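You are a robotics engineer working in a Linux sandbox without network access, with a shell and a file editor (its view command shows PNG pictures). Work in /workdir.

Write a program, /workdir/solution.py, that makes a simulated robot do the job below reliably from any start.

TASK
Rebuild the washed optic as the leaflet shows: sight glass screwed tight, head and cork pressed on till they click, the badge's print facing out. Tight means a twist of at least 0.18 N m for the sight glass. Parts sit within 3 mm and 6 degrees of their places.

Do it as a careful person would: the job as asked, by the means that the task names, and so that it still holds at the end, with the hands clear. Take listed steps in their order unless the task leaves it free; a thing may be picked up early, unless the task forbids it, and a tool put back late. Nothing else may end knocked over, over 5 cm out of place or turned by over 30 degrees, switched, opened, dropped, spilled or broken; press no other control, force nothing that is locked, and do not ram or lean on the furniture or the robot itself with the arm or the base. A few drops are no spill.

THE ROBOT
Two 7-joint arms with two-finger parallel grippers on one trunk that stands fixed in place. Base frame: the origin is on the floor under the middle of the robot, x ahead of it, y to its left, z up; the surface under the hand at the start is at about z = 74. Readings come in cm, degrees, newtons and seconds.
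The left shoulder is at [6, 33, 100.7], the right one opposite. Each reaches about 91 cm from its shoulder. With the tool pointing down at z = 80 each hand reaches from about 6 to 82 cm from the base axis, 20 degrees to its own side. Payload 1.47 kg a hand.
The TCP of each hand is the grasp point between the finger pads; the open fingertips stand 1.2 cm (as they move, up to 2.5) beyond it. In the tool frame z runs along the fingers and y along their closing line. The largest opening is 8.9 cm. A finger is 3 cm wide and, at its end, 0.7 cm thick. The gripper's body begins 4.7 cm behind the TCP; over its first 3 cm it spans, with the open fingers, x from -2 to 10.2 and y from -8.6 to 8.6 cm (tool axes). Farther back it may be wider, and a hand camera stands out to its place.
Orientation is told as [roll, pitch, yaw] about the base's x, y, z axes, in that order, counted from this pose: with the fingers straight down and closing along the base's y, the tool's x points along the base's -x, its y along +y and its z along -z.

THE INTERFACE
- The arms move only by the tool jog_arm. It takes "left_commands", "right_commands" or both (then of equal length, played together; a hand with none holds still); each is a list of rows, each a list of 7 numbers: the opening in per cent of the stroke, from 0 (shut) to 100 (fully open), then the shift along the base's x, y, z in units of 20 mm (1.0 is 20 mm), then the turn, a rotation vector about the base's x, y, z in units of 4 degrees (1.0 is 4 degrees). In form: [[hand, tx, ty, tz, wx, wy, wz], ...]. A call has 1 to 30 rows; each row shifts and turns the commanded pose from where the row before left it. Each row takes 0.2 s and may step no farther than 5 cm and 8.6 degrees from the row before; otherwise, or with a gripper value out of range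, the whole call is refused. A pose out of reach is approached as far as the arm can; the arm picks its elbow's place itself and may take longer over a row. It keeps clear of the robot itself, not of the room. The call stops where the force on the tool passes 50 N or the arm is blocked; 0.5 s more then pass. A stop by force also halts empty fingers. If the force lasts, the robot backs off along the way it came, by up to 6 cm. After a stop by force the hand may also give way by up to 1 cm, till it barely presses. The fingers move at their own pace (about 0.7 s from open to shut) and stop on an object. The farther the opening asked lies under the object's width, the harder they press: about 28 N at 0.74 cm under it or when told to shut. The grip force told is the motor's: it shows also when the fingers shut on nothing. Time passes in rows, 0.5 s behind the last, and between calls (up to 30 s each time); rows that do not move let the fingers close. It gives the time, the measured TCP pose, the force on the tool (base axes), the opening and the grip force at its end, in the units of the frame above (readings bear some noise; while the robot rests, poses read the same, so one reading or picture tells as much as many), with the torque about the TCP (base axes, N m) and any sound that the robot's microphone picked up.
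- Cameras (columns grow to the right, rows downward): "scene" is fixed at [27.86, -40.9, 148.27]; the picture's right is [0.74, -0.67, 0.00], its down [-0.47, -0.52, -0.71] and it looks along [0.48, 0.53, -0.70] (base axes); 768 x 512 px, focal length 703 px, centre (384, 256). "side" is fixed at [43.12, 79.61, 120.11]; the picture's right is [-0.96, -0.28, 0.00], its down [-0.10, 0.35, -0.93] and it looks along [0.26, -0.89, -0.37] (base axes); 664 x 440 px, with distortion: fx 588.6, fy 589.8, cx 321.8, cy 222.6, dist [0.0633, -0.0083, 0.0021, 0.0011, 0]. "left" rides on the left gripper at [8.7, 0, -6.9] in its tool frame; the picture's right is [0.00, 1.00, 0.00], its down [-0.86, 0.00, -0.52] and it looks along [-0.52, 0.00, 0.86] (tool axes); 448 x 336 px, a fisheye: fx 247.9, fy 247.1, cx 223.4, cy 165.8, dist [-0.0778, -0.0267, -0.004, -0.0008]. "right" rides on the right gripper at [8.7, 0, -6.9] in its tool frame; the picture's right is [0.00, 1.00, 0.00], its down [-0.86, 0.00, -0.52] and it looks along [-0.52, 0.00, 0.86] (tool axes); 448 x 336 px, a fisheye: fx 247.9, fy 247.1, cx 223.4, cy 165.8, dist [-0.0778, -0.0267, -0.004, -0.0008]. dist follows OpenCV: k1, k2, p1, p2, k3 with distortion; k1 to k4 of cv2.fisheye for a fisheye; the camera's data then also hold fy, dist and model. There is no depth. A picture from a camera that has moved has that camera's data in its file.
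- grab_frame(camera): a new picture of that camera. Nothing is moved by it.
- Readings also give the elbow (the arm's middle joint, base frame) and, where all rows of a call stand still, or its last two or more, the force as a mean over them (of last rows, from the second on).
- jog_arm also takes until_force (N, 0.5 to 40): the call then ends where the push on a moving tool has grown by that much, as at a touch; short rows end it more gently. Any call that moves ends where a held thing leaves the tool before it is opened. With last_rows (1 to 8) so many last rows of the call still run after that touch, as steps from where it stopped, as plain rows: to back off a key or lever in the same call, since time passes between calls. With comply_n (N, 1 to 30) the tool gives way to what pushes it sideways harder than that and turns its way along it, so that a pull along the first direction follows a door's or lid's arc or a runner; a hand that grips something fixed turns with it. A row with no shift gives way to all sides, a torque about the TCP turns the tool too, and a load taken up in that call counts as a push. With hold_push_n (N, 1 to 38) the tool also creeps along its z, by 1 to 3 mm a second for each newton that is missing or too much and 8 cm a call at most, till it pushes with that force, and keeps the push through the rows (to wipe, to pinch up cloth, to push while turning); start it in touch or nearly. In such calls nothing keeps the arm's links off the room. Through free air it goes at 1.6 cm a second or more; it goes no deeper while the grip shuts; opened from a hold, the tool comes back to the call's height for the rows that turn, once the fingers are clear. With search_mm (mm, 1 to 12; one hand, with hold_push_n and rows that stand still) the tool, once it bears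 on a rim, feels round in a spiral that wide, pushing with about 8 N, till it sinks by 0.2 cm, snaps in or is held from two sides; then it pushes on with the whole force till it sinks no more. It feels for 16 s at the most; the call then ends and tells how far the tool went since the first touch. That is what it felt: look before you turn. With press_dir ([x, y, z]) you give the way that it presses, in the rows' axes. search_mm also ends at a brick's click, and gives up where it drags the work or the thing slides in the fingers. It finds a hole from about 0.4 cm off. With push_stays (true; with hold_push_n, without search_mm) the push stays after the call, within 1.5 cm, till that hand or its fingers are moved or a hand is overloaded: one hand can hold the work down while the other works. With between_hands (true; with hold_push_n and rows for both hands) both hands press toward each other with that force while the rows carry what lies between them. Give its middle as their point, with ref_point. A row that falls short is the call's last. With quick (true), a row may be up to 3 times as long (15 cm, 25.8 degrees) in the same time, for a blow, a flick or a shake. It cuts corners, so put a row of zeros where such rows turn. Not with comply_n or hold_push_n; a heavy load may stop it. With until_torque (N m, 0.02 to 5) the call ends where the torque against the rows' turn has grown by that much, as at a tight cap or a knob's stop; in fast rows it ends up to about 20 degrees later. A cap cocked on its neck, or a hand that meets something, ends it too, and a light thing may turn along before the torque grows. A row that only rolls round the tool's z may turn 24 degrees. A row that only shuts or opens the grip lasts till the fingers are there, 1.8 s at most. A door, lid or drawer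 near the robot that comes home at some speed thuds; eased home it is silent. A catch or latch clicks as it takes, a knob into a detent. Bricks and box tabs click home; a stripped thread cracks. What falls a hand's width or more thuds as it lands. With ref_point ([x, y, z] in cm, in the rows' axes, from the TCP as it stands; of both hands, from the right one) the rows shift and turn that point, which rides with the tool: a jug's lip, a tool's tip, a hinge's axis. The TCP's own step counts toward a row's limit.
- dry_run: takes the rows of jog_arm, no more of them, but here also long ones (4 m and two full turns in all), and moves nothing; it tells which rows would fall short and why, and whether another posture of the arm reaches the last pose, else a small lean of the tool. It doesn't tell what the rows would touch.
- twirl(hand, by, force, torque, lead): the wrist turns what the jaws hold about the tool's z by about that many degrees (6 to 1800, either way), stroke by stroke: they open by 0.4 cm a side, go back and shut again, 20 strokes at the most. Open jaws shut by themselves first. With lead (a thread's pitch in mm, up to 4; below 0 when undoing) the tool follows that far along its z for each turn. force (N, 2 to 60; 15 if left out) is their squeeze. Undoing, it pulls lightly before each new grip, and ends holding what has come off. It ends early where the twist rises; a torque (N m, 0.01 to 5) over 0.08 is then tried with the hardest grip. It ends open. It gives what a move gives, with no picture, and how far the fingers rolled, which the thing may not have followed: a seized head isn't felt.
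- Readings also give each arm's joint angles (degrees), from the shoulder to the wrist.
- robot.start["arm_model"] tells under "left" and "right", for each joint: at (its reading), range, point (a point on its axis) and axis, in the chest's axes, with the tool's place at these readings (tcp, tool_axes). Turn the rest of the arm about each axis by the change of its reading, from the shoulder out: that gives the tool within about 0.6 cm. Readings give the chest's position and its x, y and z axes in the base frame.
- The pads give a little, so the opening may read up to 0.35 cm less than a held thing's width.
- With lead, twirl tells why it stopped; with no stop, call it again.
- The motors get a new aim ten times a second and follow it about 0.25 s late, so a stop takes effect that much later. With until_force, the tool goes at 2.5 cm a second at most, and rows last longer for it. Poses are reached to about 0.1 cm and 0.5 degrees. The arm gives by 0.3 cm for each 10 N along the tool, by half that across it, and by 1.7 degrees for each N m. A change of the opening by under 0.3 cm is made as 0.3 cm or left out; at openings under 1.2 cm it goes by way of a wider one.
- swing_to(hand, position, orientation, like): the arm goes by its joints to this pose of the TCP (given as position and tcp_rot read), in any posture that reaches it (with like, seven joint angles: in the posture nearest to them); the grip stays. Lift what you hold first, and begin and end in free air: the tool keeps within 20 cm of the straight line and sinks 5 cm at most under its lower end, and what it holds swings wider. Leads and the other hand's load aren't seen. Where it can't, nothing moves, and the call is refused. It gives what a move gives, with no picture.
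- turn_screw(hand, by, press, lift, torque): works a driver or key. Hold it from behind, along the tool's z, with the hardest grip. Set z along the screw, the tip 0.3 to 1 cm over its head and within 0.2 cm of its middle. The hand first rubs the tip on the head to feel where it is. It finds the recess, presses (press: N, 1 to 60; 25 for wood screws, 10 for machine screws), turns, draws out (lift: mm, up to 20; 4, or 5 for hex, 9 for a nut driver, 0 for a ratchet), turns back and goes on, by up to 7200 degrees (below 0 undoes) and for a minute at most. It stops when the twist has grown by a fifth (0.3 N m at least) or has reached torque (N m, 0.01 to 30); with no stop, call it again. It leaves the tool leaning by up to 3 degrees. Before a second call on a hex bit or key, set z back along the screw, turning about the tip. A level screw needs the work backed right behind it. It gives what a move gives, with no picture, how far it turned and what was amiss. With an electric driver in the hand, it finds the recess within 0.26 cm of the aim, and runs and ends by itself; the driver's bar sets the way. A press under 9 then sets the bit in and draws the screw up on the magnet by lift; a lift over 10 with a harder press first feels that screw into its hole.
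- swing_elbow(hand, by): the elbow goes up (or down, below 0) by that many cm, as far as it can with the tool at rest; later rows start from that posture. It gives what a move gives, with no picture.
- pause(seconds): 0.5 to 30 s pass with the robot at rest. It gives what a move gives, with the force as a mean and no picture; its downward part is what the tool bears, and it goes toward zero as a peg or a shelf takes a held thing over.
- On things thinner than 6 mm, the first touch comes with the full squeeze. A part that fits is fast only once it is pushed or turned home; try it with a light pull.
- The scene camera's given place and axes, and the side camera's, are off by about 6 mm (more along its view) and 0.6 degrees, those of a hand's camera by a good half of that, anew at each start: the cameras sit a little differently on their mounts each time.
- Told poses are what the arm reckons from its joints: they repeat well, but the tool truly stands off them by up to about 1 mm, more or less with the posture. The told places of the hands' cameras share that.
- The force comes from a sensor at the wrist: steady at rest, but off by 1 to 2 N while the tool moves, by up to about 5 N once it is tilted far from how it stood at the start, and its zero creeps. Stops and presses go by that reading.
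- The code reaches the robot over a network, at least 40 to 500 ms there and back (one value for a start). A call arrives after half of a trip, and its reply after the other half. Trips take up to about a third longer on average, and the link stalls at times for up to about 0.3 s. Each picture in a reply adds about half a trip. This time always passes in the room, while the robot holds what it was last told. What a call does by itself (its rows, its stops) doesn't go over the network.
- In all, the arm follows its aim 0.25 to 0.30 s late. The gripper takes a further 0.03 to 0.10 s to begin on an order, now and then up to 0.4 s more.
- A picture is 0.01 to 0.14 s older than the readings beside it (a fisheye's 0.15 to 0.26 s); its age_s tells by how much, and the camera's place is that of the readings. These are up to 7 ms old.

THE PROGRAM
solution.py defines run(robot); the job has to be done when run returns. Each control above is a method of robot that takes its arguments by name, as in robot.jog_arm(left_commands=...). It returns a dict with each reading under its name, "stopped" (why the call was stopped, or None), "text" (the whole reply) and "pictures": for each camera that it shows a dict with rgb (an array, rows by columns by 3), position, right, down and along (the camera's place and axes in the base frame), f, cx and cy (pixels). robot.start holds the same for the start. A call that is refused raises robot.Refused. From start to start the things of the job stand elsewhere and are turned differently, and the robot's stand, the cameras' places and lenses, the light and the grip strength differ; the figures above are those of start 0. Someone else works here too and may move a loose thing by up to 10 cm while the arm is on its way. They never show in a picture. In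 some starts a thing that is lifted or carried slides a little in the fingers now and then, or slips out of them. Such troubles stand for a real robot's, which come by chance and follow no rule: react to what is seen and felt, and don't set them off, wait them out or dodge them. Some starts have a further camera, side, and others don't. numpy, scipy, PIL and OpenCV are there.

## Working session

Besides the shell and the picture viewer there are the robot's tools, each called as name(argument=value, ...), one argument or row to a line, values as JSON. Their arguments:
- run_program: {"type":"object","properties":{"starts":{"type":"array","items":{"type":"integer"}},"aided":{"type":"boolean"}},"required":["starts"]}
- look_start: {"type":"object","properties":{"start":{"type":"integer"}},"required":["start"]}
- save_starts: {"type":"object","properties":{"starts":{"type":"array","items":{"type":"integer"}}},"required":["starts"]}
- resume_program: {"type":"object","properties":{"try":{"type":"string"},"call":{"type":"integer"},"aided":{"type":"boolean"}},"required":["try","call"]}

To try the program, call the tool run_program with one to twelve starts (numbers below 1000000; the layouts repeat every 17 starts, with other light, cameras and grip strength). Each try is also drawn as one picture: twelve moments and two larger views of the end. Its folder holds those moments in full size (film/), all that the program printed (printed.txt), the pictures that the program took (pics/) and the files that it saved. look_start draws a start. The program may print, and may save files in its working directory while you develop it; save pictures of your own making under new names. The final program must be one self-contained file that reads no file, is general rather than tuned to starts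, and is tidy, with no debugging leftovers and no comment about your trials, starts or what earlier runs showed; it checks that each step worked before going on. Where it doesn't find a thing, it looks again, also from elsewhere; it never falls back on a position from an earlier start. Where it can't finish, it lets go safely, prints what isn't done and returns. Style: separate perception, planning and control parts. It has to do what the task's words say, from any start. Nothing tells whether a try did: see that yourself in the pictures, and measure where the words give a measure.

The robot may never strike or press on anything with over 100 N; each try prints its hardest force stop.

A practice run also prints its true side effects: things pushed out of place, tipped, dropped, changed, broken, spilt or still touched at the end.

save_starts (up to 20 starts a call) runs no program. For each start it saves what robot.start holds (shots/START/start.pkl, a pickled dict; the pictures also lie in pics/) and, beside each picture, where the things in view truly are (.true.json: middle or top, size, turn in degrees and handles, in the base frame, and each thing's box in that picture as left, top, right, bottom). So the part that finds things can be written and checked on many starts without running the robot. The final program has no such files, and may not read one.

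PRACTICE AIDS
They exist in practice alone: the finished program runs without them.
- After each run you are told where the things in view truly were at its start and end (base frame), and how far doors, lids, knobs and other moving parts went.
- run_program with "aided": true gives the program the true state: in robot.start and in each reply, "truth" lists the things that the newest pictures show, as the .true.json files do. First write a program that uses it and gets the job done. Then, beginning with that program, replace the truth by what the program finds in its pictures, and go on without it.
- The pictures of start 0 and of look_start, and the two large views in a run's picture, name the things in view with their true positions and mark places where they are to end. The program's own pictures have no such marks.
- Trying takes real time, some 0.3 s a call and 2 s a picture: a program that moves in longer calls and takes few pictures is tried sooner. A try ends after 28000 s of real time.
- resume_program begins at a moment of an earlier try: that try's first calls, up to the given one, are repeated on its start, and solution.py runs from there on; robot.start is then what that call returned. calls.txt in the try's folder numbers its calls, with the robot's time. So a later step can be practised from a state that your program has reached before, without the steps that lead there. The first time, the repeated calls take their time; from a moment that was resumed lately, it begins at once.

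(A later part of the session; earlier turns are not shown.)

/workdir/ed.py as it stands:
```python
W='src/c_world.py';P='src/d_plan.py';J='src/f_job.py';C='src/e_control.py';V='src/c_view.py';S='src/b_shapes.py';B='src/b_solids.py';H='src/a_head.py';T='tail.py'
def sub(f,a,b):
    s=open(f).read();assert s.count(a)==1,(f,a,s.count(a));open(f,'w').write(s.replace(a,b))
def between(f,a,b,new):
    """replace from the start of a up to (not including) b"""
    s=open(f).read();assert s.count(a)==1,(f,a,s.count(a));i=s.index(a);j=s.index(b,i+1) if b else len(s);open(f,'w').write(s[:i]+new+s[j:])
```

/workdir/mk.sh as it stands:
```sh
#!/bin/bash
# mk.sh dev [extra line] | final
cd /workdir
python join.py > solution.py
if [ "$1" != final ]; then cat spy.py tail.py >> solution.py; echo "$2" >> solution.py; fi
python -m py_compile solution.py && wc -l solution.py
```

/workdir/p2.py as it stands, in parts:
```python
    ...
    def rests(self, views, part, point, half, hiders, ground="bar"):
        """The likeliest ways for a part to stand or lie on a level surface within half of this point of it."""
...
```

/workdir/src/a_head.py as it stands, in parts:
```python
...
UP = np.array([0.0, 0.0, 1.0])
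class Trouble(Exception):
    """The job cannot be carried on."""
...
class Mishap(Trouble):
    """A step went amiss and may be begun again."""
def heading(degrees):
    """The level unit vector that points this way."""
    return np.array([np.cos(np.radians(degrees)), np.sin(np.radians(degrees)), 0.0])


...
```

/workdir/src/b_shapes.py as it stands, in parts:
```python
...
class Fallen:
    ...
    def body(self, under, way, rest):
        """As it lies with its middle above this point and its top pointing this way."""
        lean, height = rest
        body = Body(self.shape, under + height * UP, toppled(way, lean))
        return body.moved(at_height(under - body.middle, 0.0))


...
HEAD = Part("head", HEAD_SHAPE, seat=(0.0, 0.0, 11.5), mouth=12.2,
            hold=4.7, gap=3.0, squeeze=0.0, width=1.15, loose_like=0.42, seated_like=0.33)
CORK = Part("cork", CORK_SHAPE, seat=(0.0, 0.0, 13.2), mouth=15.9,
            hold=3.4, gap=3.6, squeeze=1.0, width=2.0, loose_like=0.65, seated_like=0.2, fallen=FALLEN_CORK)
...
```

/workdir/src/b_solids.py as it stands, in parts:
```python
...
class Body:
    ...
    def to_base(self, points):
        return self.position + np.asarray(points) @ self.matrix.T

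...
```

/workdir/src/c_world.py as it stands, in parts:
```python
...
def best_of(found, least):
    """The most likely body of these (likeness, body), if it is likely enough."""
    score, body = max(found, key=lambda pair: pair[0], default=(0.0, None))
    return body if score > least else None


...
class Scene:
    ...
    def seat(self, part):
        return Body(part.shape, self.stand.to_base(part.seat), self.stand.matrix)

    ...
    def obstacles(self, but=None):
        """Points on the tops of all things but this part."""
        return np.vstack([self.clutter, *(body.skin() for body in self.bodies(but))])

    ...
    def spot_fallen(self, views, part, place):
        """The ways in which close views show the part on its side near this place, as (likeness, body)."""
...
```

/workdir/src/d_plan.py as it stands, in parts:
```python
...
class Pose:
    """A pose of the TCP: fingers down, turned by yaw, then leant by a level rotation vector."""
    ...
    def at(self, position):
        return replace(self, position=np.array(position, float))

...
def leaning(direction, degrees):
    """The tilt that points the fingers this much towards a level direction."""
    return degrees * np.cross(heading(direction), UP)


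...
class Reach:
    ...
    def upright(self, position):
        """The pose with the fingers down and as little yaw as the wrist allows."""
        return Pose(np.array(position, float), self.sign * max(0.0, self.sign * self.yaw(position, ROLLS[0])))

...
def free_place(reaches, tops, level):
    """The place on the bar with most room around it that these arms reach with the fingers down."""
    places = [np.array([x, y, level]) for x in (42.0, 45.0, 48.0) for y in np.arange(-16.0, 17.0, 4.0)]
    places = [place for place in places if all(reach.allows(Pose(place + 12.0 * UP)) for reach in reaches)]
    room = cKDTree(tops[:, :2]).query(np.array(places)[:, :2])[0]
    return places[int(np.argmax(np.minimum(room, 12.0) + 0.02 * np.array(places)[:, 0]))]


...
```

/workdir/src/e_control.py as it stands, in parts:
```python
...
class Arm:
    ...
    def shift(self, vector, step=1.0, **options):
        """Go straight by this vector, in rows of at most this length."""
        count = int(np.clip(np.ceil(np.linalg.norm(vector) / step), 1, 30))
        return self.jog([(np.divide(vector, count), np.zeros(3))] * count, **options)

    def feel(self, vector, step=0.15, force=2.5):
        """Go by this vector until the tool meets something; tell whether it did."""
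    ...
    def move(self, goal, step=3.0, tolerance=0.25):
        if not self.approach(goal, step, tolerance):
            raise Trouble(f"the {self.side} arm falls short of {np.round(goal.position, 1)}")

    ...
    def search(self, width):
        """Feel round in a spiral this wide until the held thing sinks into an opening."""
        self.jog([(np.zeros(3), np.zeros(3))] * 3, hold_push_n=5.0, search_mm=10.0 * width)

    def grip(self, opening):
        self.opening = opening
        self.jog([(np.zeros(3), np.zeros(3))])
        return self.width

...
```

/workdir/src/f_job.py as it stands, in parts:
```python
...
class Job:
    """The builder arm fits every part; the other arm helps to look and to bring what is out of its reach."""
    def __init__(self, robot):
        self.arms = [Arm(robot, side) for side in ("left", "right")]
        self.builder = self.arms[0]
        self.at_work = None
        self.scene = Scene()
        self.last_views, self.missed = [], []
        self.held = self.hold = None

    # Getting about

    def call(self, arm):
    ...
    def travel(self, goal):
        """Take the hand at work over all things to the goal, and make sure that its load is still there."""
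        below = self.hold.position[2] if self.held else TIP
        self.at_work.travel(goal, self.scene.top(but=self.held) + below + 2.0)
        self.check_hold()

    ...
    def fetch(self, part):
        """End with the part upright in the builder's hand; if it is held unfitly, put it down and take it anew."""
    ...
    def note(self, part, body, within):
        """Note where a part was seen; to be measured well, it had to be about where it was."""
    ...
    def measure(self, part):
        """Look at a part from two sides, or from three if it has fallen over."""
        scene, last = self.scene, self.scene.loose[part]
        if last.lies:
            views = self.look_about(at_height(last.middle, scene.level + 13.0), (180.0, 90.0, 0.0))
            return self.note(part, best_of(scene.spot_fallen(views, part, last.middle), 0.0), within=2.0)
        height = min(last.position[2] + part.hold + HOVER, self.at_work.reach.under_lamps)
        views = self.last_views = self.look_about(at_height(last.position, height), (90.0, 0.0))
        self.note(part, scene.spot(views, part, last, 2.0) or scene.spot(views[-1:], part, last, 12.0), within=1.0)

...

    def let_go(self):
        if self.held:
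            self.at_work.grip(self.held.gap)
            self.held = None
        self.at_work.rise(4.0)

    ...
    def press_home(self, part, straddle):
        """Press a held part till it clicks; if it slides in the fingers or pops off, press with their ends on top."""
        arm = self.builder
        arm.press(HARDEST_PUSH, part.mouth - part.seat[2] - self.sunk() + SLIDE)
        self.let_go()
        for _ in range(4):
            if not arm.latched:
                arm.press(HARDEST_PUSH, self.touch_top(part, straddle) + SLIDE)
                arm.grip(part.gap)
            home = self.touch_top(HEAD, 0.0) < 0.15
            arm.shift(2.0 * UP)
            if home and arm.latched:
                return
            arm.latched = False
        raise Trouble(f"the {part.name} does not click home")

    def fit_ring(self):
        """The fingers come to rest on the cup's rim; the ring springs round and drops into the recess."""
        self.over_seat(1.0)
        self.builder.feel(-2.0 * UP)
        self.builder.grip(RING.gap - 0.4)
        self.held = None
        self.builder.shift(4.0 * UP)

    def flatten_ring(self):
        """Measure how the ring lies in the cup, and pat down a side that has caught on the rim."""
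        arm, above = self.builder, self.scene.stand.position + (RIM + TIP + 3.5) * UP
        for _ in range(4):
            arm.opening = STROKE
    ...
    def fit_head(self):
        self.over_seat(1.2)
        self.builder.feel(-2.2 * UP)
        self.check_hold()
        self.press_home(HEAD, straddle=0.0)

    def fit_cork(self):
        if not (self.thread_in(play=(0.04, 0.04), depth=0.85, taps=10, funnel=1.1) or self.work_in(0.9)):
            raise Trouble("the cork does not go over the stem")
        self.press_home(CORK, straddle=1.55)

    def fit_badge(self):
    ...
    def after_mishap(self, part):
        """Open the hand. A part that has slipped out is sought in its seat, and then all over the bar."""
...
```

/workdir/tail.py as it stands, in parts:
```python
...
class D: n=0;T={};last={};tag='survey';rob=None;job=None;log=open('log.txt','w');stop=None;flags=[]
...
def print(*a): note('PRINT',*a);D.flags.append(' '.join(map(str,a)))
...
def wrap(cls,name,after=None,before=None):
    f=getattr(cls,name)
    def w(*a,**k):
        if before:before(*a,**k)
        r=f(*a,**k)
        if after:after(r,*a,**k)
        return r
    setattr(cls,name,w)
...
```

```bash
cd /workdir && python - <<'EOF'
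import glob,re,collections
c=collections.Counter()
for f in sorted(glob.glob('runs/*/log.txt')):
    step=None
    for l in open(f):
        if 'STEP' in l: step=l.split()[-1]
        m=re.search(r'inhand (\w+) .*tilt (\d+) w ([\d.]+) g ([\d.]+)',l)
        if m and step=='cork':
            t=int(m[2]); c[(m[1], 'up' if t<30 else 'down' if t>150 else 'side', m[3])]+=1
for k in sorted(c): print(k,c[k])
EOF
ls runs/072_start85/pics | tr '\n' ' '; grep -n grab runs/072_start85/calls.txt | awk -F'[: ]' '$3>480{printf "%s@%s ",$2,$3}'; cat x_fall.py; cat x_drop.py
```

```text
('lift', 'side', '1.99') 1
('lift', 'side', '2.06') 1
('lift', 'up', '1.94') 1
('lift', 'up', '1.95') 7
('lift', 'up', '1.96') 4
('lift', 'up', '1.97') 1
('lift', 'up', '1.98') 1
('lift', 'up', '1.99') 9
('lift', 'up', '2.0') 10
('lift', 'up', '2.01') 2
('lift', 'up', '2.03') 23
('lift', 'up', '2.04') 19
('lift', 'up', '2.05') 12
('lift', 'up', '2.07') 1
('lift', 'up', '2.08') 3
('over', 'up', '1.94') 1
('over', 'up', '1.95') 6
('over', 'up', '1.96') 3
('over', 'up', '1.97') 1
('over', 'up', '1.99') 6
('over', 'up', '2.0') 6
('over', 'up', '2.01') 2
('over', 'up', '2.03') 14
('over', 'up', '2.04') 12
('over', 'up', '2.05') 9
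('over', 'up', '2.07') 1
('over', 'up', '2.08') 1
000_left.json 000_left.png 000_right.json 000_right.png 000_scene.json 000_scene.png 000_side.json 000_side.png 007_right.json 007_right.png 009_right.json 009_right.png 012_right.json 012_right.png 020_left.json 020_left.png 022_left.json 022_left.png 024_left.json 024_left.png 029_left.json 029_left.png 034_left.json 034_left.png 039_left.json 039_left.png 044_left.json 044_left.png 057_left.json 057_left.png 062_left.json 062_left.png 067_left.json 067_left.png 073_left.json 073_left.png 078_left.json 078_left.png 082_left.json 082_left.png 104_left.json 104_left.png 106_left.json 106_left.png 110_left.json 110_left.png 114_left.json 114_left.png 136_left.json 136_left.png 140_left.json 140_left.png 144_left.json 144_left.png 162_left.json 162_left.png 174_right.json 174_right.png 180_right.json 180_right.png 211_left.json 211_left.png 215_left.json 215_left.png 244_left.json 244_left.png 248_left.json 248_left.png 255_left.json 255_left.png 278_left.json 278_left.png 282_left.json 282_left.png 314_left.json 314_left.png 317_left.json 317_left.png 322_left.json 322_left.png 346_right.json 346_right.png 348_right.json 348_right.png 350_right.json 350_right.png 356_left.json 356_left.png 358_left.json 358_left.png 360_left.json 360_left.png 364_left.json 364_left.png 369_left.json 369_left.png 373_left.json 373_left.png 378_left.json 378_left.png 383_left.json 383_left.png 387_left.json 387_left.png 392_left.json 392_left.png 405_left.json 405_left.png 409_left.json 409_left.png 414_left.json 414_left.png 426_left.json 426_left.png 430_left.json 430_left.png 434_left.json 434_left.png 457_left.json 457_left.png 462_left.json 462_left.png 466_left.json 466_left.png 486_left.json 486_left.png 490_left.json 490_left.png 240@500.6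 244@506.3 274@553.2 277@558.6 282@565.9 304@602.3 306@605.2 308@607.5 314@620.7 316@622.8 318@625.0 322@631.7 326@637.5 330@644.1 335@651.2 340@662.8 344@668.5 348@674.4 361@696.6 365@702.5 369@708.2 381@731.1 385@736.8 389@742.6 411@779.7 415@785.8 419@791.9 438@831.5 442@838.0 _take=Job.take;D.todo=list(DROPS)
def take(self,arm,part):
    _take(self,arm,part)
    if part not in D.todo:return
    D.todo.remove(part);rng=np.random.default_rng(int(abs(arm.position[0])*1000+abs(arm.position[1])*77)+SEED)
    p0=arm.pose;up=arm.reach.within_reach(p0.raised(rng.uniform(1,3)));arm.move(up)
    lean={SPINDLE:12,SPRING:30,GLASS:40,CORK:40,BADGE:15,HEAD:50}[part]
    for k in range(20):
        q=replace(up,tilt=up.tilt+leaning(rng.uniform(0,360),lean))
        if arm.reach.allows(q) and q.lean<50 and room_for(q,arm.opening,columns(self.scene.obstacles(but=part),q.position,70))>1:arm.move(q);break
    arm.grip(arm.width+.6);D.rob.pause(seconds=2);arm.move(up);_up(D.rob.grab_frame(camera='scene'));_snap(arm,'x');t=D.T[NM[part]]
    note('DROP',t['centre'],t['tilt']);D.flags.append(f"DROP {part.name} {t['tilt']}");self.check_hold()
Job.take=take
def build(self):
    self.prepare();scene,arm=self.scene,self.builder;rng=np.random.default_rng(int(abs(arm.position[0])*1000+scene.loose[CORK].position[1]*77+9999));out=[]
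    def truth():
        _up(D.rob.grab_frame(camera='scene'));_snap(self.at_work,'x');return D.T
    for part in (CORK,HEAD,GLASS,BADGE,SPRING,SPINDLE):
        D.tag=part.name.split()[-1]
        for k in range(3):
            try:
                if not part.nest and not arm.reach.allows(Pose(scene.loose[part].position+(part.hold+9)*UP)):self.fetch(part);self.put_down()
                self.take(arm,part)
            except Trouble as m:
                note('RR',m)
                if self.held:self.let_go()
                break
            z0=scene.loose[part].position[2]+self.hold.position[2];h=rng.uniform(4,10)
            arm.move(arm.reach.within_reach(arm.pose.at(at_height(arm.position,z0+h-1))))
            arm.opening=arm.width+.5;arm.shift(1.5*UP,step=.5);self.held=None
            D.rob.pause(seconds=3);arm.opening=STROKE;t=truth()[NM[part]]
            note('DROP',part.name,round(h,1),np.array(t['centre'])-scene.loose[part].position,t);out.append((D.tag,round(h),t['tilt'],round(level_distance(t['centre'],scene.loose[part].position)),t['centre'][2]))
            scene.loose[part]=Body(part.shape,at_height(t['centre'],scene.loose[part].position[2]),scene.loose[part].matrix)
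            if t['tilt']>8:break
    D.tag='lost'
    for turn in SURVEY_TURNS:self.survey(turn)
    for part in PARTS[1:]:
        t=D.T[NM[part]];D.tag='lie'+part.name.split()[-1]
        if t['tilt']>8:
            p=np.array([*t['centre'][:2],scene.level+12]);a=max(self.arms,key=lambda a:a.reach.spare(Pose(p))+5*(a is arm))
            try:self.call(a).opening=STROKE;self.look_about(p,(0.,90.,180.))
            except Trouble as m:note('RR',m)
    builtins.print(out)
Job.build=build
```

```bash
cd /workdir && python - <<'EOF'
from PIL import Image, ImageDraw
ns=[383,387,392,405,409,414,426,430,434,457,462,466,486,490,317]
W=Image.new('RGB',(5*300,3*300))
for i,n in enumerate(ns):
    im=Image.open(f'runs/072_start85/pics/{n}_left.png').crop((174,110,274,210) if n not in(486,490,317) else (154,90,294,230)).resize((300,300),Image.LANCZOS)
    ImageDraw.Draw(im).text((3,3),str(n),fill=(255,0,0))
    W.paste(im,((i//3)*300,(i%3)*300))
W.save('v/c85.png')
EOF
```

```text
(no output)
```

View /workdir/v/c85.png

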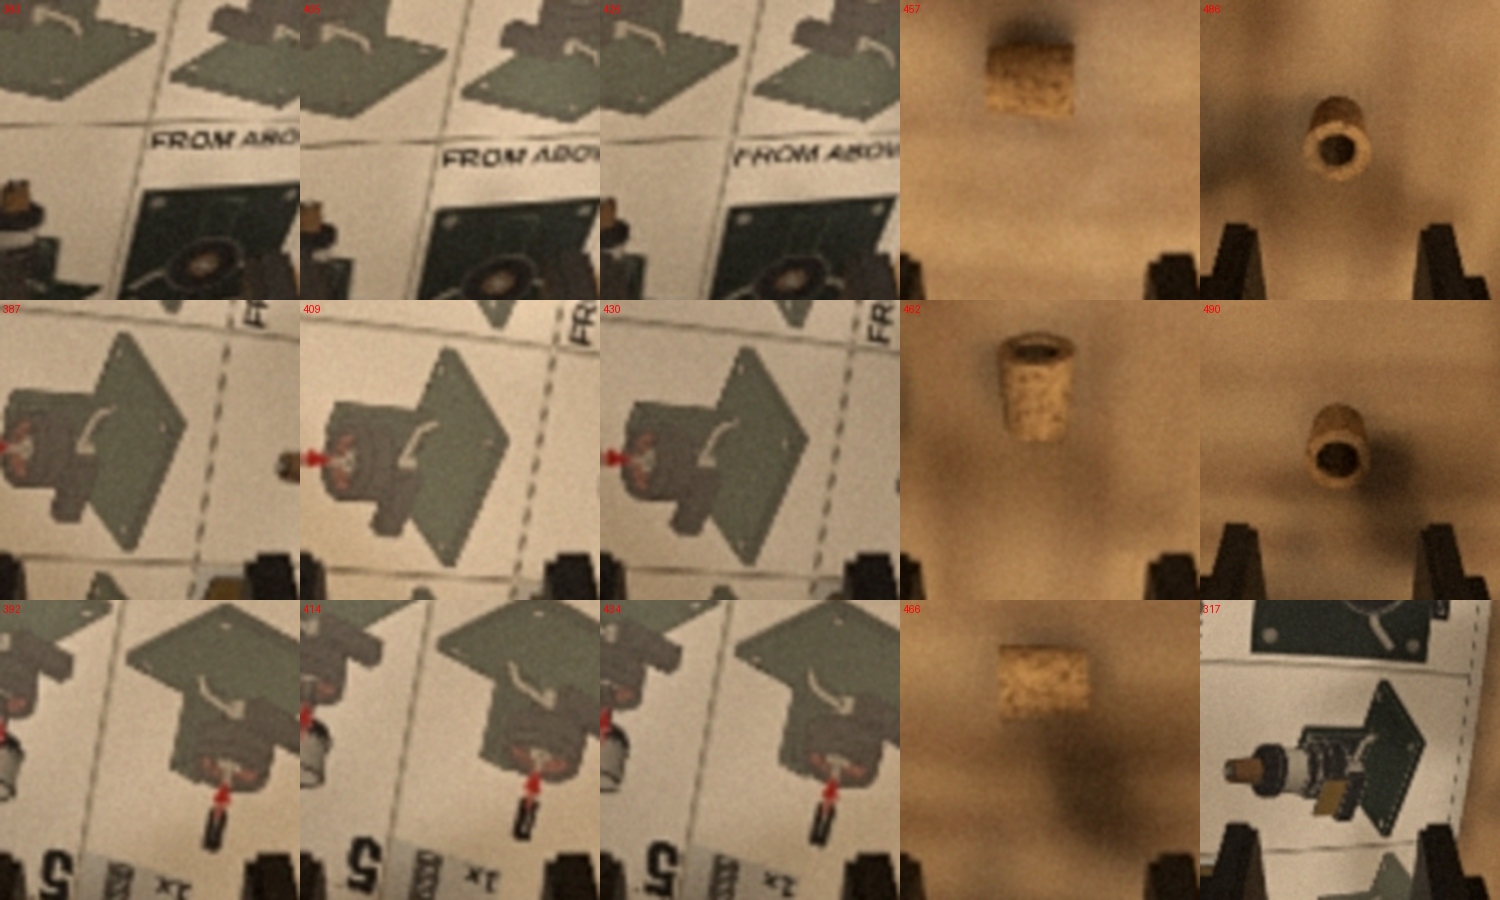

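```bash
cd /workdir && cat > solution.py <<'EOF'
def run(robot):
    s=robot.start
    print(s["left_position"], s["left_tcp_rot"], s["left_width"])
    d = robot.grab_frame(camera="left")
    t = d.get("truth") or []
    if isinstance(t, dict): t = t["things"]
    print([x for x in t if "cork" in x["name"]])
EOF
cat dev.py; cat t80.py | head -40; cat runs/072_start85/pics/457_left.json
```

```text
import pickle,glob,os,time,sys
src=''.join(open(f).read() for f in sorted(glob.glob('/workdir/src/[a-f]_*.py'),key=lambda f:f.replace('b_solids','b_a')))
exec(compile(src,'core','exec'))
from tools import mosaic,lab,gam
np.set_printoptions(precision=2,suppress=True,linewidth=170)
NM=dict(ring='sealing ring',spindle='valve spindle',spring='coil spring',glass='sight glass',head='optic head',cork='cork sleeve',badge='measure badge')
class Run:
    def __init__(s,d):
        s.d=d;s.files=sorted(glob.glob(d+'/l[0-9]*.pkl'));s.lens={};s.start=int(d.split('start')[1]);s.cache={}
        s.T={}
        import json
        for f in glob.glob(f'/workdir/shots/{s.start%17}/pics/*.true.json'):
            for t in json.load(open(f))['things']:s.T[t['name']]=t
        sp=s.T['coil spring']['centre'];s.C=np.array([sp[0]-2.2,sp[1]-12,74.]);s.post=np.array([sp[0],sp[1]+5.8,74.])
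    def views(s,*tags,cam=None):
        out=[]
        for f in s.files:
            if not any(f.endswith('_'+t+'.pkl') for t in tags):continue
            if f not in s.cache:
                r=pickle.load(open(f,'rb'))
                if r['cam'] not in('left','right'):continue
                if r['cam'] not in s.lens:s.lens[r['cam']]=Lens(r['pic'])
                M=r['R']@np.diag([-1.,1,-1]);tilt=tilt_of(M[:,2])
                v=View(r['pic'],s.lens[r['cam']],Pose(r['p'],bearing((turned(-tilt)@M)[:,0]),tilt),r['w']);v.rgb=r['pic']['rgb'];v.cam=r['cam'];v.w=r['w'];v.tag=r['tag']
                t=r.get('truth') or [];t=t['things'] if isinstance(t,dict) else t;v.truth={x['name']:x for x in t};s.cache[f]=v
            if cam in(None,s.cache[f].cam):out.append(s.cache[f])
        return out
def runs(pat): return [Run(d) for p in pat.split(',') for d in sorted(glob.glob('/workdir/runs/'+p))]
def pair(v,body,k=3,hiders=(),ground='bar'):
    s=Sketch(v,body,hiders,ground);im=v.image[s.window];T=smooth(np.einsum('khw,kc->hwc',s.cover,s.colours),BLUR)
    f=lambda a:gam(cv2.resize(np.clip(a*[190,145,95],0,255).astype(np.uint8)[:,:,::-1],None,fx=k,fy=k,interpolation=cv2.INTER_CUBIC),.7)
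    return np.hstack([f(im),f(T*(.5+.5*s.valid[...,None]))])
def outline(v,bodies,box,k=3):
    x0,y0,x1,y1=box;im=gam(cv2.resize(v.rgb[y0:y1,x0:x1,::-1],None,fx=k,fy=k,interpolation=cv2.INTER_CUBIC),.65)
    px=np.stack(np.meshgrid((np.arange((x1-x0)*k)+.5)/k-.5+x0,(np.arange((y1-y0)*k)+.5)/k-.5+y0),-1);c,A=v.frame();r=v.lens.rays_of(px).reshape(-1,3)@A.T
    D=np.full(len(r),np.inf);P=np.full(len(r),-1)
    for b in bodies:
        d,p=b.cast(c,r);m=d<D;D[m]=d[m];P[m]=p[m]
    P=P.reshape(im.shape[:2]);e=np.zeros(P.shape,bool);e[1:]|=P[1:]!=P[:-1];e[:,1:]|=P[:,1:]!=P[:,:-1]
    e&=(np.add.outer(np.arange(P.shape[0]),2*np.arange(P.shape[1]))%5<2);im[e]=(0,255,0);return im
def calib(R,vs=None,blurs=(3,1.5,0)):
    vs=vs or R.views('stand');b0=Body(STAND,R.C)
    x=refine(vs,lambda x:(b0.moved([x[0],x[1],0],x[2]*UP),x[3:]),[2,2,5,.35,.35,.35,.4,.4,.4],blurs=blurs);vs[0].lens.mount=x[3:];R.stand=b0.moved([x[0],x[1],0],x[2]*UP);return x
def resid(v,body,hiders=(),ground='bar'):
    s=Sketch(v,body,hiders,ground);m=s.near&s.valid;out=np.zeros(v.image.shape,np.float32);M=np.zeros(v.open.shape,bool)
    if not m.any():return out,M
    s.near=np.ones_like(m);p,g,r=s.misfit(0);out[s.window][s.valid]=r;M[s.window]=m;return out,M
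def fitdims(D,make,cases,free=None,rounds=4,h=.05):
    """cases: (view, place(shape)->body, hiders, ground)"""
    free=free or list(D)
    for it in range(rounds):
        A=np.eye(len(free))*3;b=np.zeros(len(free));cost=0
        for v,place,hid,gr in cases:
            r,M=resid(v,place(make(D)),hid,gr)
            if not M.any():continue
            r=r[M];w=np.repeat(1/(1+(r**2).mean(1)/.12**2),3);r=r.ravel();cost+=np.log1p(r**2/.12**2).sum()
            J=np.stack([(resid(v,place(make(dict(D,**{k:D[k]+h}))),hid,gr)[0][M]-resid(v,place(make(dict(D,**{k:D[k]-h}))),hid,gr)[0][M]).ravel()/(2*h) for k in free],1)
            A+=J.T@(J*w[:,None]);b-=J.T@(r*w)
        st=np.clip(np.linalg.solve(A,b)*1.3,-.15,.15);D=dict(D,**{k:D[k]+s for k,s in zip(free,st)})
    print(round(cost),{k:round(float(v),2) for k,v in D.items()},'last step',np.abs(st).max().round(3));return D
def paints(cases,shape):
    acc={}
    for v,place,hid,gr in cases:
        b=place(shape);s=Sketch(v,b,hid,gr);m=s.near&s.valid
        if m.sum()<30:continue
        c,A=v.frame();d,p=b.cast(c,v.lens.samples[s.window].reshape(-1,3)@A.T);used=np.unique(np.where(np.isfinite(d),p,-1))
        C=np.stack([smooth(l,BLUR)[m] for l in s.cover],1);x=np.linalg.solve(C.T@C+np.eye(len(used)),C.T@v.image[s.window][m]+s.colours)
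        g=x[0].mean() if gr=='bar' else 1
        for u,c in zip(used,x):acc.setdefault(list(PAINTS)[u] if u>=0 else 'GROUND',[]).append(c/g)
    print('   ',{k:np.median(a,0).round(2).tolist() for k,a in acc.items()})
def calall(RS):
    f='/workdir/v/cal.pkl';C=pickle.load(open(f,'rb')) if os.path.exists(f) else {}
    for R in RS:
        vs=R.views('stand')+R.views('survey','tray',cam='left')
        if R.d not in C:C[R.d]=calib(R,vs)
        x=C[R.d];R.lens['left'].mount=x[3:];R.stand=Body(STAND,R.C).moved([x[0],x[1],0],x[2]*UP);R.x=x
    pickle.dump(C,open(f,'wb'))
def withmount(R,tag):
    out=[]
    for f in R.files:
        if f.endswith('_'+tag+'.pkl'):
            R.views(tag);v=R.cache[f];v.lens.mount=pickle.load(open(f,'rb'))['mount'];v.file=f;yield v
PT=dict(ring=RING,spindle=SPINDLE,spring=SPRING,glass=GLASS,head=HEAD,cork=CORK,badge=BADGE)
from dev import *
r=Run('/workdir/runs/070_start80')
vs=r.views('cork_measure')[:2]
f=[f for f in r.files if 'cork_measure' in f][0]
vs[0].lens.mount=pickle.load(open(f,'rb'))['mount']
sc=Scene();sc.stand=Body(STAND,r.C);sc.tray=Body(TRAY,r.post);sc.fitted=list(PARTS[:5])
b=Body(CORK.shape,np.array([71.2,2.1,74.]))
print([Sketch(v,b,sc.fixtures()).likeness() for v in vs],[(round(s,2),x.position) for s,x in scan(vs,b,(2,2),sc.fixtures(),tile=4.0)[:3]])
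print([v.pose for v in vs])
top=np.hstack([gam(v.rgb[:,:,::-1],.7) for v in vs])
ps=[pair(v,b,3,sc.fixtures()) for v in vs]
h=max(p.shape[0] for p in ps);bot=np.hstack([np.pad(p,((0,h-p.shape[0]),(0,0),(0,0))) for p in ps])
w=max(top.shape[1],bot.shape[1])
cv2.imwrite('o.png',np.vstack([np.pad(a,((0,0),(0,w-a.shape[1]),(0,0))) for a in (top,bot)]))
{"position": [56.47, -9.46, 93.86], "right": [0.0025, -1.0, -0.0037], "down": [-0.8555, -0.004, 0.5177], "along": [-0.5177, 0.0018, -0.8555], "f": 247.9, "cx": 223.4, "cy": 165.8, "fy": 247.1, "dist": [-0.0778, -0.0267, -0.004, -0.0008], "model": "fisheye", "age_s": 0.245}
```

resume_program(
  try="072_start85",
  call=427,
  aided=true,
)

```text
start 85: the program ran to its end; ended at 809 s after 1 calls; force stops 0; side effects: measure cork is still touched; picture: runs/075_start85/film.png
truly, at the start (base frame, cm): sealing ring middle [63.5, 26.2, 77.2], turned 91.0 degrees; valve spindle middle [69.5, 20.0, 78.3], turned 90.0 degrees; coil spring middle [63.7, 20.0, 77.7], turned 90.0 degrees; measure badge middle [69.5, 25.6, 76.2], turned -90.0 degrees; sight glass middle [65.2, -12.3, 76.1], turned -94.0 degrees; optic head middle [73.6, 8.0, 76.2], turned -17.0 degrees; cork sleeve middle [80.1, 3.7, 75.2], turned 122.0 degrees; tasting glass middle [58.0, -20.5, 77.5], turned 90.0 degrees
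truly, at the end (base frame, cm): sealing ring middle [61.4, 8.1, 81.8], turned -17.0 degrees; valve spindle middle [61.5, 8.0, 82.1], turned 86.0 degrees; coil spring middle [61.5, 8.0, 83.5], turned 88.0 degrees; measure badge middle [69.5, 25.6, 76.2], turned -90.0 degrees; sight glass middle [61.5, 8.0, 84.1], turned -17.0 degrees; optic head middle [61.5, 8.0, 87.7], turned -56.0 degrees; cork sleeve middle [47.9, -9.0, 75.9], turned -178.0 degrees; tasting glass middle [58.0, -20.5, 77.5], turned 90.0 degrees; tasting glass middle [66.8, -20.5, 77.5], turned 90.0 degrees; tasting glass middle [75.6, -20.5, 77.5], turned 90.0 degrees; red miniature middle [75.5, -29.0, 79.3], turned -90.0 degrees; flight board middle [61.0, -45.0, 75.1], turned -90.0 degrees; blue miniature middle [75.5, -35.6, 79.3], turned -90.0 degrees; green miniature middle [75.5, -42.2, 79.3], turned -90.0 degrees
[47.9, -10.19, 77.72] [0.2, -3.7, 87.5] 2.16
[{'name': 'cork sleeve', 'centre': [47.9, -9.0, 76.0], 'size': [2.2, 2.1, 2.4], 'yaw': -178.0, 'tilt': 94, 'foot_top_z': [74.4, 77.5]}]
```

```bash
cd /workdir && ./mk.sh final; cat src/c_view.py
```

```text
1842 solution.py

# --------------------------------------------------------------------------
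# Perception
# --------------------------------------------------------------------------

BLUR = 1.1  # of the hand cameras, in pixels


def smooth(image, sigma):
    return cv2.GaussianBlur(image, (0, 0), sigma, borderType=cv2.BORDER_REPLICATE)


def tones_of(colours):
    """Colours on a scale on which shadows and glints count for little."""
    tones = np.log(colours + np.float32(0.1))
    return tones - np.float32(0.65) * tones.mean(axis=-1, keepdims=True)


class Lens:
    """A hand's fisheye camera, and how far it sits off its told place (cm and degrees)."""

    def __init__(self, picture):
        self.focal = np.array([picture["f"], picture["fy"]])
        self.centre = np.array([picture["cx"], picture["cy"]])
        self.terms = np.append(np.asarray(picture["dist"])[::-1], 1.0)
        self.mount = np.zeros(6)
        height, width = picture["rgb"].shape[:2]
        pixels = np.stack(np.meshgrid(np.arange(width), np.arange(height)), axis=-1)
        jitter = np.random.default_rng(0).uniform(0.0, 0.5, pixels.shape)
        self.rays = self.rays_of(pixels)
        self.samples = np.stack([self.rays_of(pixels + jitter - 0.5), self.rays_of(pixels + jitter)], axis=2)
        self.lit = self.rays[..., 2] > np.cos(np.radians(54.0))

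    def bent(self, angle):
        return angle * np.polyval(self.terms, angle * angle)

    def rays_of(self, pixels):
        flat = (pixels - self.centre) / self.focal
        radius = np.maximum(np.linalg.norm(flat, axis=-1, keepdims=True), 1e-9)
        angles = np.linspace(0.0, 1.25, 500)
        angle = np.interp(radius, self.bent(angles), angles)
        return np.concatenate([flat / radius * np.sin(angle), np.cos(angle)], axis=-1)

    def pixels_of(self, points):
        radius = np.maximum(np.linalg.norm(points[..., :2], axis=-1, keepdims=True), 1e-9)
        angle = np.minimum(np.arctan2(radius, points[..., 2:]), 1.25)
        return self.centre + self.focal * points[..., :2] / radius * self.bent(angle)


class View:
    """A picture of a hand camera, in colours relative to the bar top."""

    def __init__(self, picture, lens, pose, width):
        self.lens, self.pose = lens, pose
        self.told_place = np.array(picture["position"], float)
        self.told_axes = np.array([picture["right"], picture["down"], picture["along"]]).T
        self.hand = Body(gripper(width), pose.position, pose.matrix)
        place, axes = self.frame()
        coarse = lens.rays[::2, ::2]
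        hidden = np.isfinite(self.hand.cast(place, coarse.reshape(-1, 3) @ axes.T)[0])
        hidden = cv2.resize(hidden.reshape(coarse.shape[:2]).astype(np.uint8), lens.lit.shape[::-1])
        hidden[-34:] = 1
        self.open = lens.lit & (hidden == 0)
        self.clear = ndimage.binary_erosion(self.open, iterations=8)
        rgb = np.asarray(picture["rgb"], np.float32)
        warmth = rgb[..., 0] + rgb[..., 1] - 2 * rgb[..., 2]
        wood = self.clear & (warmth > np.median(warmth[self.clear]))
        self.image = rgb / np.median(rgb[wood], axis=0)
        self.tones = tones_of(self.image)

    def softened(self):
        """This view with fine grain and glints evened out."""
        view = copy(self)
        view.image = smooth(self.image, 1.5)
        view.tones = tones_of(view.image)
        return view

    def change(self, older, level):
        """How much each pixel has changed since the nearest of these older views."""
        old = min(older, key=lambda view: np.linalg.norm(view.told_place - self.told_place))
        place, axes = self.frame()
        rays = self.lens.rays @ axes.T
        pixels = np.float32(old.project(place + rays * (level - place[2]) / rays[..., 2:].clip(max=-0.05)))
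        before = cv2.remap(old.tones, pixels, None, cv2.INTER_LINEAR, borderMode=cv2.BORDER_REPLICATE)
        return np.linalg.norm(smooth(self.tones - before, 2.0), axis=2)

    def past(self, bodies):
        """Where the picture looks well past all these bodies."""
        place, axes = self.frame()
        rays = self.lens.rays.reshape(-1, 3) @ axes.T
        met = np.any([np.isfinite(body.cast(place, rays)[0]) for body in bodies], axis=0)
        return ~ndimage.binary_dilation(met.reshape(self.open.shape), iterations=5)

    def frame(self, mount=None):
        mount = self.lens.mount if mount is None else mount
        return self.told_place + self.told_axes @ mount[:3], self.told_axes @ turned(mount[3:])

    def project(self, points, mount=None):
        place, axes = self.frame(mount)
        return self.lens.pixels_of((points - place) @ axes)

    def sample(self, layer, points):
        """What this layer of the picture holds at these points; 0 where they are not in clear view."""
        pixels = np.moveaxis(self.project(points), -1, 0)[::-1]
        return ndimage.map_coordinates(np.float32(layer * self.clear), pixels, order=1)

    def shows(self, points):
        return self.sample(1.0, points) > 0.5

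    def bare(self):
        """Where the picture shows the bar top itself."""
        red, green, blue = np.moveaxis(np.log(smooth(self.image, 1.0) + 0.02), -1, 0)
        wood = (np.abs(blue - red) < 0.22) & (np.abs(green - red) < 0.1) & (green > np.log(0.5))
        return ndimage.binary_erosion(wood, iterations=2)

    def lines(self):
        """How much each pixel is part of a thin dark line."""
        brightness = np.log(self.image + np.float32(0.1)).mean(axis=2)
        return np.clip(10.0 * cv2.morphologyEx(brightness, cv2.MORPH_BLACKHAT, np.ones((5, 5))), 0.0, 1.0)


class Sketch:
    """What a body would look like in a view, within a window of the picture around it."""

    def __init__(self, view, body, hiders=(), ground="bar", mount=None):
        self.view = view
        place, axes = view.frame(mount)
        outline = view.project(body.corners(), mount)
        size = view.open.shape[::-1]
        left, top = np.clip(outline.min(axis=0).astype(int) - 7, 0, np.subtract(size, 2))
        right, bottom = np.clip(outline.max(axis=0).astype(int) + 8, [left + 2, top + 2], size)
        self.window = np.s_[top:bottom, left:right]
        samples = view.lens.samples[self.window]
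        depth, paints = body.cast(place, samples.reshape(-1, 3) @ axes.T)
        paints = np.where(np.isfinite(depth), paints, -1).reshape(samples.shape[:3])
        used = np.unique(paints)
        self.cover = np.stack([(paints == paint).mean(axis=2, dtype=np.float32) for paint in used])
        self.colours = COLOURS[np.where(used < 0, PAINT_NUMBER[ground], used)]
        depth = np.minimum(depth, 1e3).reshape(paints.shape).min(axis=2).astype(np.float32)
        self.near = cv2.erode(depth, cv2.getStructuringElement(cv2.MORPH_ELLIPSE, (9, 9))) < 1e3
        depth = np.minimum(cv2.erode(depth, np.ones((5, 5))), np.where(
            depth < 1e3, depth, cv2.erode(depth, np.ones((9, 9)))))
        rays = view.lens.rays[self.window] @ axes.T
        self.points = body.to_own(place + rays * depth[..., None])
        self.valid = view.open[self.window].copy()
        for hider in hiders:
            self.valid[self.near] &= hider.cast(place, rays[self.near])[0] > depth[self.near]
        self.valid = ndimage.binary_erosion(self.valid, border_value=1)

    def template(self):
        return tones_of(smooth(np.einsum("khw,kc->hwc", self.cover, self.colours), BLUR))

    def likeness(self):
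        """How well the picture shows this body here: 1 at best, about 0 for anything else."""
        used = self.near & self.valid
        if used.sum() < max(20, 0.3 * self.near.sum()):
            return np.nan
        drawn, seen = (tones[used] - tones[used].mean()
                       for tones in (self.template(), self.view.tones[self.window]))
        return float(2 * np.sum(drawn * seen) / (np.sum(drawn ** 2) + np.sum(seen ** 2)))

    def likeness_map(self, reach):
        """The likeness for every shift of the body by up to this many pixels."""
        rows, columns = self.window
        around = np.s_[rows.start:rows.stop + 2 * reach, columns.start:columns.stop + 2 * reach]
        seen = np.pad(self.view.tones, ((reach, reach), (reach, reach), (0, 0)), mode="edge")[around]
        used = np.repeat((self.near & self.valid)[..., None], 3, axis=2).astype(np.float32)
        drawn = self.template()
        drawn = (drawn - np.sum(drawn * used) / used.sum()) * used
        total = lambda image, kernel: cv2.matchTemplate(image, kernel, cv2.TM_CCORR)
        spread = total(seen * seen, used) - total(seen, used) ** 2 / used.sum()
        return 2 * total(seen, drawn) / (spread + np.sum(drawn ** 2) + 1e-6)

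    def misfit(self, blur):
        """Near the body: its points, the drawing's gradient and what the picture has more."""
        image = self.view.image[self.window]
        image = smooth(image, blur) if blur else image
        cover = np.stack([smooth(layer, np.hypot(BLUR, blur)) for layer in self.cover])[..., None]
        colours = self.colours[:, None, None, :] * np.ones_like(cover)
        valid = self.valid[..., None].astype(np.float32)
        for width in (41, 17, 11, 11):
            rest = np.concatenate([image - np.sum(cover * colours, axis=0), np.ones_like(valid)], axis=2)
            for share, colour in zip(cover, colours):
                local = cv2.blur(cv2.blur(rest * share * valid, (width, width)), (5, 5))
                colour += local[..., :3] / (local[..., 3:] + 0.01)
        drawn = np.sum(cover * colours, axis=0)
        gradient = np.stack([np.sum(np.gradient(cover, axis=axis) * colours, axis=0) for axis in (2, 1)], axis=-1)
        scale = 1.0 / (0.2 + drawn.mean(axis=2, keepdims=True).clip(0.0))
        used = self.near & self.valid
        return self.points[used], (gradient * scale[..., None])[used], ((image - drawn) * scale)[used]


def refine(views, build, spread, hiders=(), ground="bar", blurs=(2.5, 1.2, 0.0)):
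    """Find the values, near zero by about spread, for which build(values) fits the views best.

    build gives the body and the camera's mount, or None for the mount as it is known.
    """
    spread = np.asarray(spread, float)
    values = np.zeros(len(spread))
    for blur in blurs:
        for _ in range(5):
            normal, pull = np.diag(spread ** -2), -values * spread ** -2
            body, mount = build(values)
            nudged = [build(values + nudge) for nudge in np.diag(0.01 * spread)]
            flows = []
            for view in views:
                sketch = Sketch(view, body, hiders, ground, mount)
                if not np.any(sketch.near & sketch.valid):
                    continue
                points, gradient, rest = sketch.misfit(blur)
                pixels = view.project(body.to_base(points), mount)
                flow = np.stack([view.project(other.to_base(points), its_mount) - pixels
                                 for other, its_mount in nudged], axis=-1) / (0.01 * spread)
                slopes = -gradient @ flow
                weights = 12.0 / (1.0 + np.mean(rest ** 2, axis=1) / 0.12 ** 2)
                normal += np.einsum("p,pck,pcl->kl", weights, slopes, slopes, optimize=True)
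                pull += np.einsum("p,pck,pc->k", weights, slopes, rest, optimize=True)
                flows.append(flow)
            step = 1.3 * np.linalg.solve(normal, pull)
            travel = max([np.sqrt(np.mean((flow @ step) ** 2)) for flow in flows], default=0.0)
            values = values + step * min(1.0, (1.0 + blur) / max(travel, 1e-9))
            if travel < 0.04 + 0.1 * blur:
                break
    return values


def likeness(views, body, hiders=(), ground="bar"):
    """The body's mean likeness in the views that show it, or 0."""
    scores = np.array([Sketch(view, body, hiders, ground).likeness() for view in views])
    return float(np.nanmean(scores)) if np.isfinite(scores).any() else 0.0


def scan(views, body, half, hiders=(), ground="bar", tile=6.0):
    """The best level shifts of a body, by up to half in x and y, as (likeness, body), best first."""
    cell = 0.15
    count = int(round(min(tile, 2 * min(half)) / cell))
    tiles = np.ceil(2 * np.asarray(half) / cell / count - 0.01).astype(int)
    shifts = np.stack(np.meshgrid(*((np.arange(n * count) - (n * count - 1) / 2) * cell for n in tiles),
                                  [0.0], indexing="ij"), axis=-1)[:, :, 0]
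    middle = body.middle
    scores = np.full((len(views), *shifts.shape[:2]), np.nan, np.float32)
    for view, score in zip(views, scores):
        shown = view.shows(middle + shifts)
        for i, j in product(*map(range, tiles)):
            part = np.s_[i * count:(i + 1) * count, j * count:(j + 1) * count]
            if shown[part].mean() < 0.1:
                continue
            options = shifts[part][shown[part]]
            anchor = options[np.argmin(np.linalg.norm(options - options.mean(axis=0), axis=1))]
            sketch = Sketch(view, body.moved(anchor), hiders, ground)
            if np.isnan(sketch.likeness()):
                continue
            flow = view.project(middle + options) - view.project(middle + anchor)
            reach = int(np.abs(flow).max()) + 2
            score[part][shown[part]] = ndimage.map_coordinates(
                sketch.likeness_map(reach), flow.T[::-1] + reach, order=1)
    mean = np.nansum(scores, axis=0) / (np.isfinite(scores).sum(axis=0) + 0.25 * (len(views) > 1) + 1e-6)
    peaks = np.argwhere((mean == ndimage.maximum_filter(mean, size=11)) & (mean > 0.05))
    found = [(float(mean[i, j]), body.moved(shifts[i, j])) for i, j in peaks]
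    return sorted(found, key=lambda pair: -pair[0])
```

```bash
cd /workdir && cp -r src src_bak8 && cat > e2.py <<'EOF'
from ed import *
sub(J,'''        self.held = self.hold = None

''','''        self.held = self.hold = None
        self.laid = None  # a part as it was laid on its side, its ends told apart by feel

''')
sub(J,'''            return self.note(part, best_of(scene.spot_fallen(views, part, last.middle), 0.0), within=2.0)
''','''            found = [(score, body) for score, body in scene.spot_fallen(views, part, last.middle)
                     if last is not self.laid or body.axis @ last.axis > 0.0]
            return self.note(part, best_of(found, 0.0), within=2.0)
''')
sub(J,'''    def let_go(self):
''','''    def lay_down(self):
        """Lay a part that is held by its foot on its side, on a free place."""
        scene, arm, part = self.scene, self.at_work, self.held
        place = free_place((arm.reach,), scene.obstacles(but=part), scene.level)
        way = arm.reach.upright(place).yaw
        pose = Pose(place + 3.0 * UP + heading(way), way + arm.reach.sign * 180.0, leaning(way, 60.0))
        self.travel(pose.at(pose.to_base(-self.hold.position)))
        arm.feel(-3.0 * UP)
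        scene.loose[part] = self.laid = part.fallen.body(place, way, part.fallen.rests[0])
        self.let_go()

    def let_go(self):
''')
sub(J,'''            if home and arm.latched:
                return
            arm.latched = False
        raise Trouble(f"the {part.name} does not click home")
''','''            if home and arm.latched:
                return True
            arm.latched = False
        return False

    def take_inverted_cork(self):
        """Pinch the upper end of the cork on the stem; keep hold of it, and tell so, if that is its wide foot."""
        arm, hold = self.builder, Pose((CORK.hold + 0.95) * UP)
        arm.grip(CORK.gap)
        arm.move(arm.reach.upright(self.scene.seat(CORK).position + hold.position), step=0.5, tolerance=0.12)
        if arm.grip(CORK.squeeze) < CORK.width:
            arm.grip(CORK.gap)
            return False
        self.held, self.hold = CORK, hold
        arm.shift(3.5 * UP, step=0.3)
        return True
''')
sub(J,'''        self.press_home(HEAD, straddle=0.0)
''','''        if not self.press_home(HEAD, straddle=0.0):
            raise Trouble("the head does not click home")
''')
sub(J,'''        self.press_home(CORK, straddle=1.55)
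''','''        if self.press_home(CORK, straddle=1.55):
            return
        if not self.take_inverted_cork():
            raise Trouble("the cork does not click home")
        self.lay_down()
        raise Mishap("the cork was upside down")
''')
EOF
python e2.py && sed -n '/^class Body/,$p' src/b_solids.py && cat > x_inv.py <<'EOF'
# experiment: first turn the cork upside down, then let the job find out
_fitj=Job.fit
def fit(self,part,step):
    if part is CORK:
        D.tag='inv'
        for _ in range(3):
            try:
                self.fetch(CORK);break
            except Mishap as m: self.after_mishap(CORK)
        self.hold=Pose(self.hold.position*UP)
        self.lay_down()
    _fitj(self,part,step)
Job.fit=fit
wrap(Job,'take_inverted_cork',lambda r,j:(note('  inverted',r,j.builder.width),D.flags.append(f'inv {r} {j.builder.width}')))
EOF
./mk.sh dev "$(cat x_inv.py)"
```

```text
class Body:
    """A shape (a tuple of solids) at a place."""
    shape: tuple
    position: np.ndarray
    matrix: np.ndarray = field(default_factory=lambda: np.eye(3))

    @property
    def axis(self):
        return self.matrix[:, 2]

    @property
    def yaw(self):
        return bearing(self.matrix[:, 0])

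    @property
    def lean(self):
        return np.linalg.norm(tilt_of(self.axis))

    @property
    def lies(self):
        return self.lean > 45.0

    @property
    def middle(self):
        return self.corners().mean(axis=0)

    def to_base(self, points):
        return self.position + np.asarray(points) @ self.matrix.T

    def to_own(self, points):
        return (np.asarray(points) - self.position) @ self.matrix

    def moved(self, shift=(0.0, 0.0, 0.0), turn=(0.0, 0.0, 0.0), pivot=None):
        pivot, turn = self.position if pivot is None else pivot, turned(turn)
        return Body(self.shape, pivot + turn @ (self.position - pivot) + shift, turn @ self.matrix)

    def corners(self):
        return self.to_base([corner for solid in self.shape
                             for corner in product(*zip(*solid.bounds))])

    def skin(self, cell=0.5):
        """Points on the top of each solid, about one cell apart."""
        points = []
        for solid in self.shape:
            low, high = solid.bounds
            spans = (np.linspace(a, b, int((b - a) / cell) + 2) for a, b in zip(low[:2], high[:2]))
            top = np.array(list(product(*spans, [high[2]])))
            if isinstance(solid, Cone):
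                top = top[np.linalg.norm(top[:, :2] - solid.at, axis=1) < max(solid.radii) + 0.15]
            points.extend(top)
        return self.to_base(points)

    def distance(self, points):
        """How far the nearest of these points is from the boxes around the solids; below 0 inside."""
        points = self.to_own(points)
        nearest = np.inf
        for low, high in (solid.bounds for solid in self.shape):
            out = np.maximum(low - points, points - high)
            gaps = np.linalg.norm(out.clip(min=0.0), axis=1) + out.max(axis=1).clip(max=0.0)
            nearest = gaps.min(initial=nearest)
        return nearest

    def cast(self, origin, rays):
        """How far each ray goes to this body (inf for a miss) and the paint that it meets."""
        origin, rays = self.to_own(origin), rays @ self.matrix
        depth, paints = np.full(len(rays), np.inf), np.zeros(len(rays), int)
        for solid in self.shape:
            low, high = solid.bounds
            middle = (low + high) / 2 - origin
            limit = middle @ middle - np.sum((high - low) ** 2) / 4
            near = np.flatnonzero(rays @ middle > (np.sqrt(limit) if limit > 0 else -np.inf))
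            with np.errstate(invalid="ignore", divide="ignore"):
                for far, met, paint in solid.hits(origin, rays[near]):
                    met &= (far > 0) & (far < depth[near])
                    depth[near[met]], paints[near[met]] = far[met], PAINT_NUMBER[paint]
        return depth, paints

1986 solution.py
```

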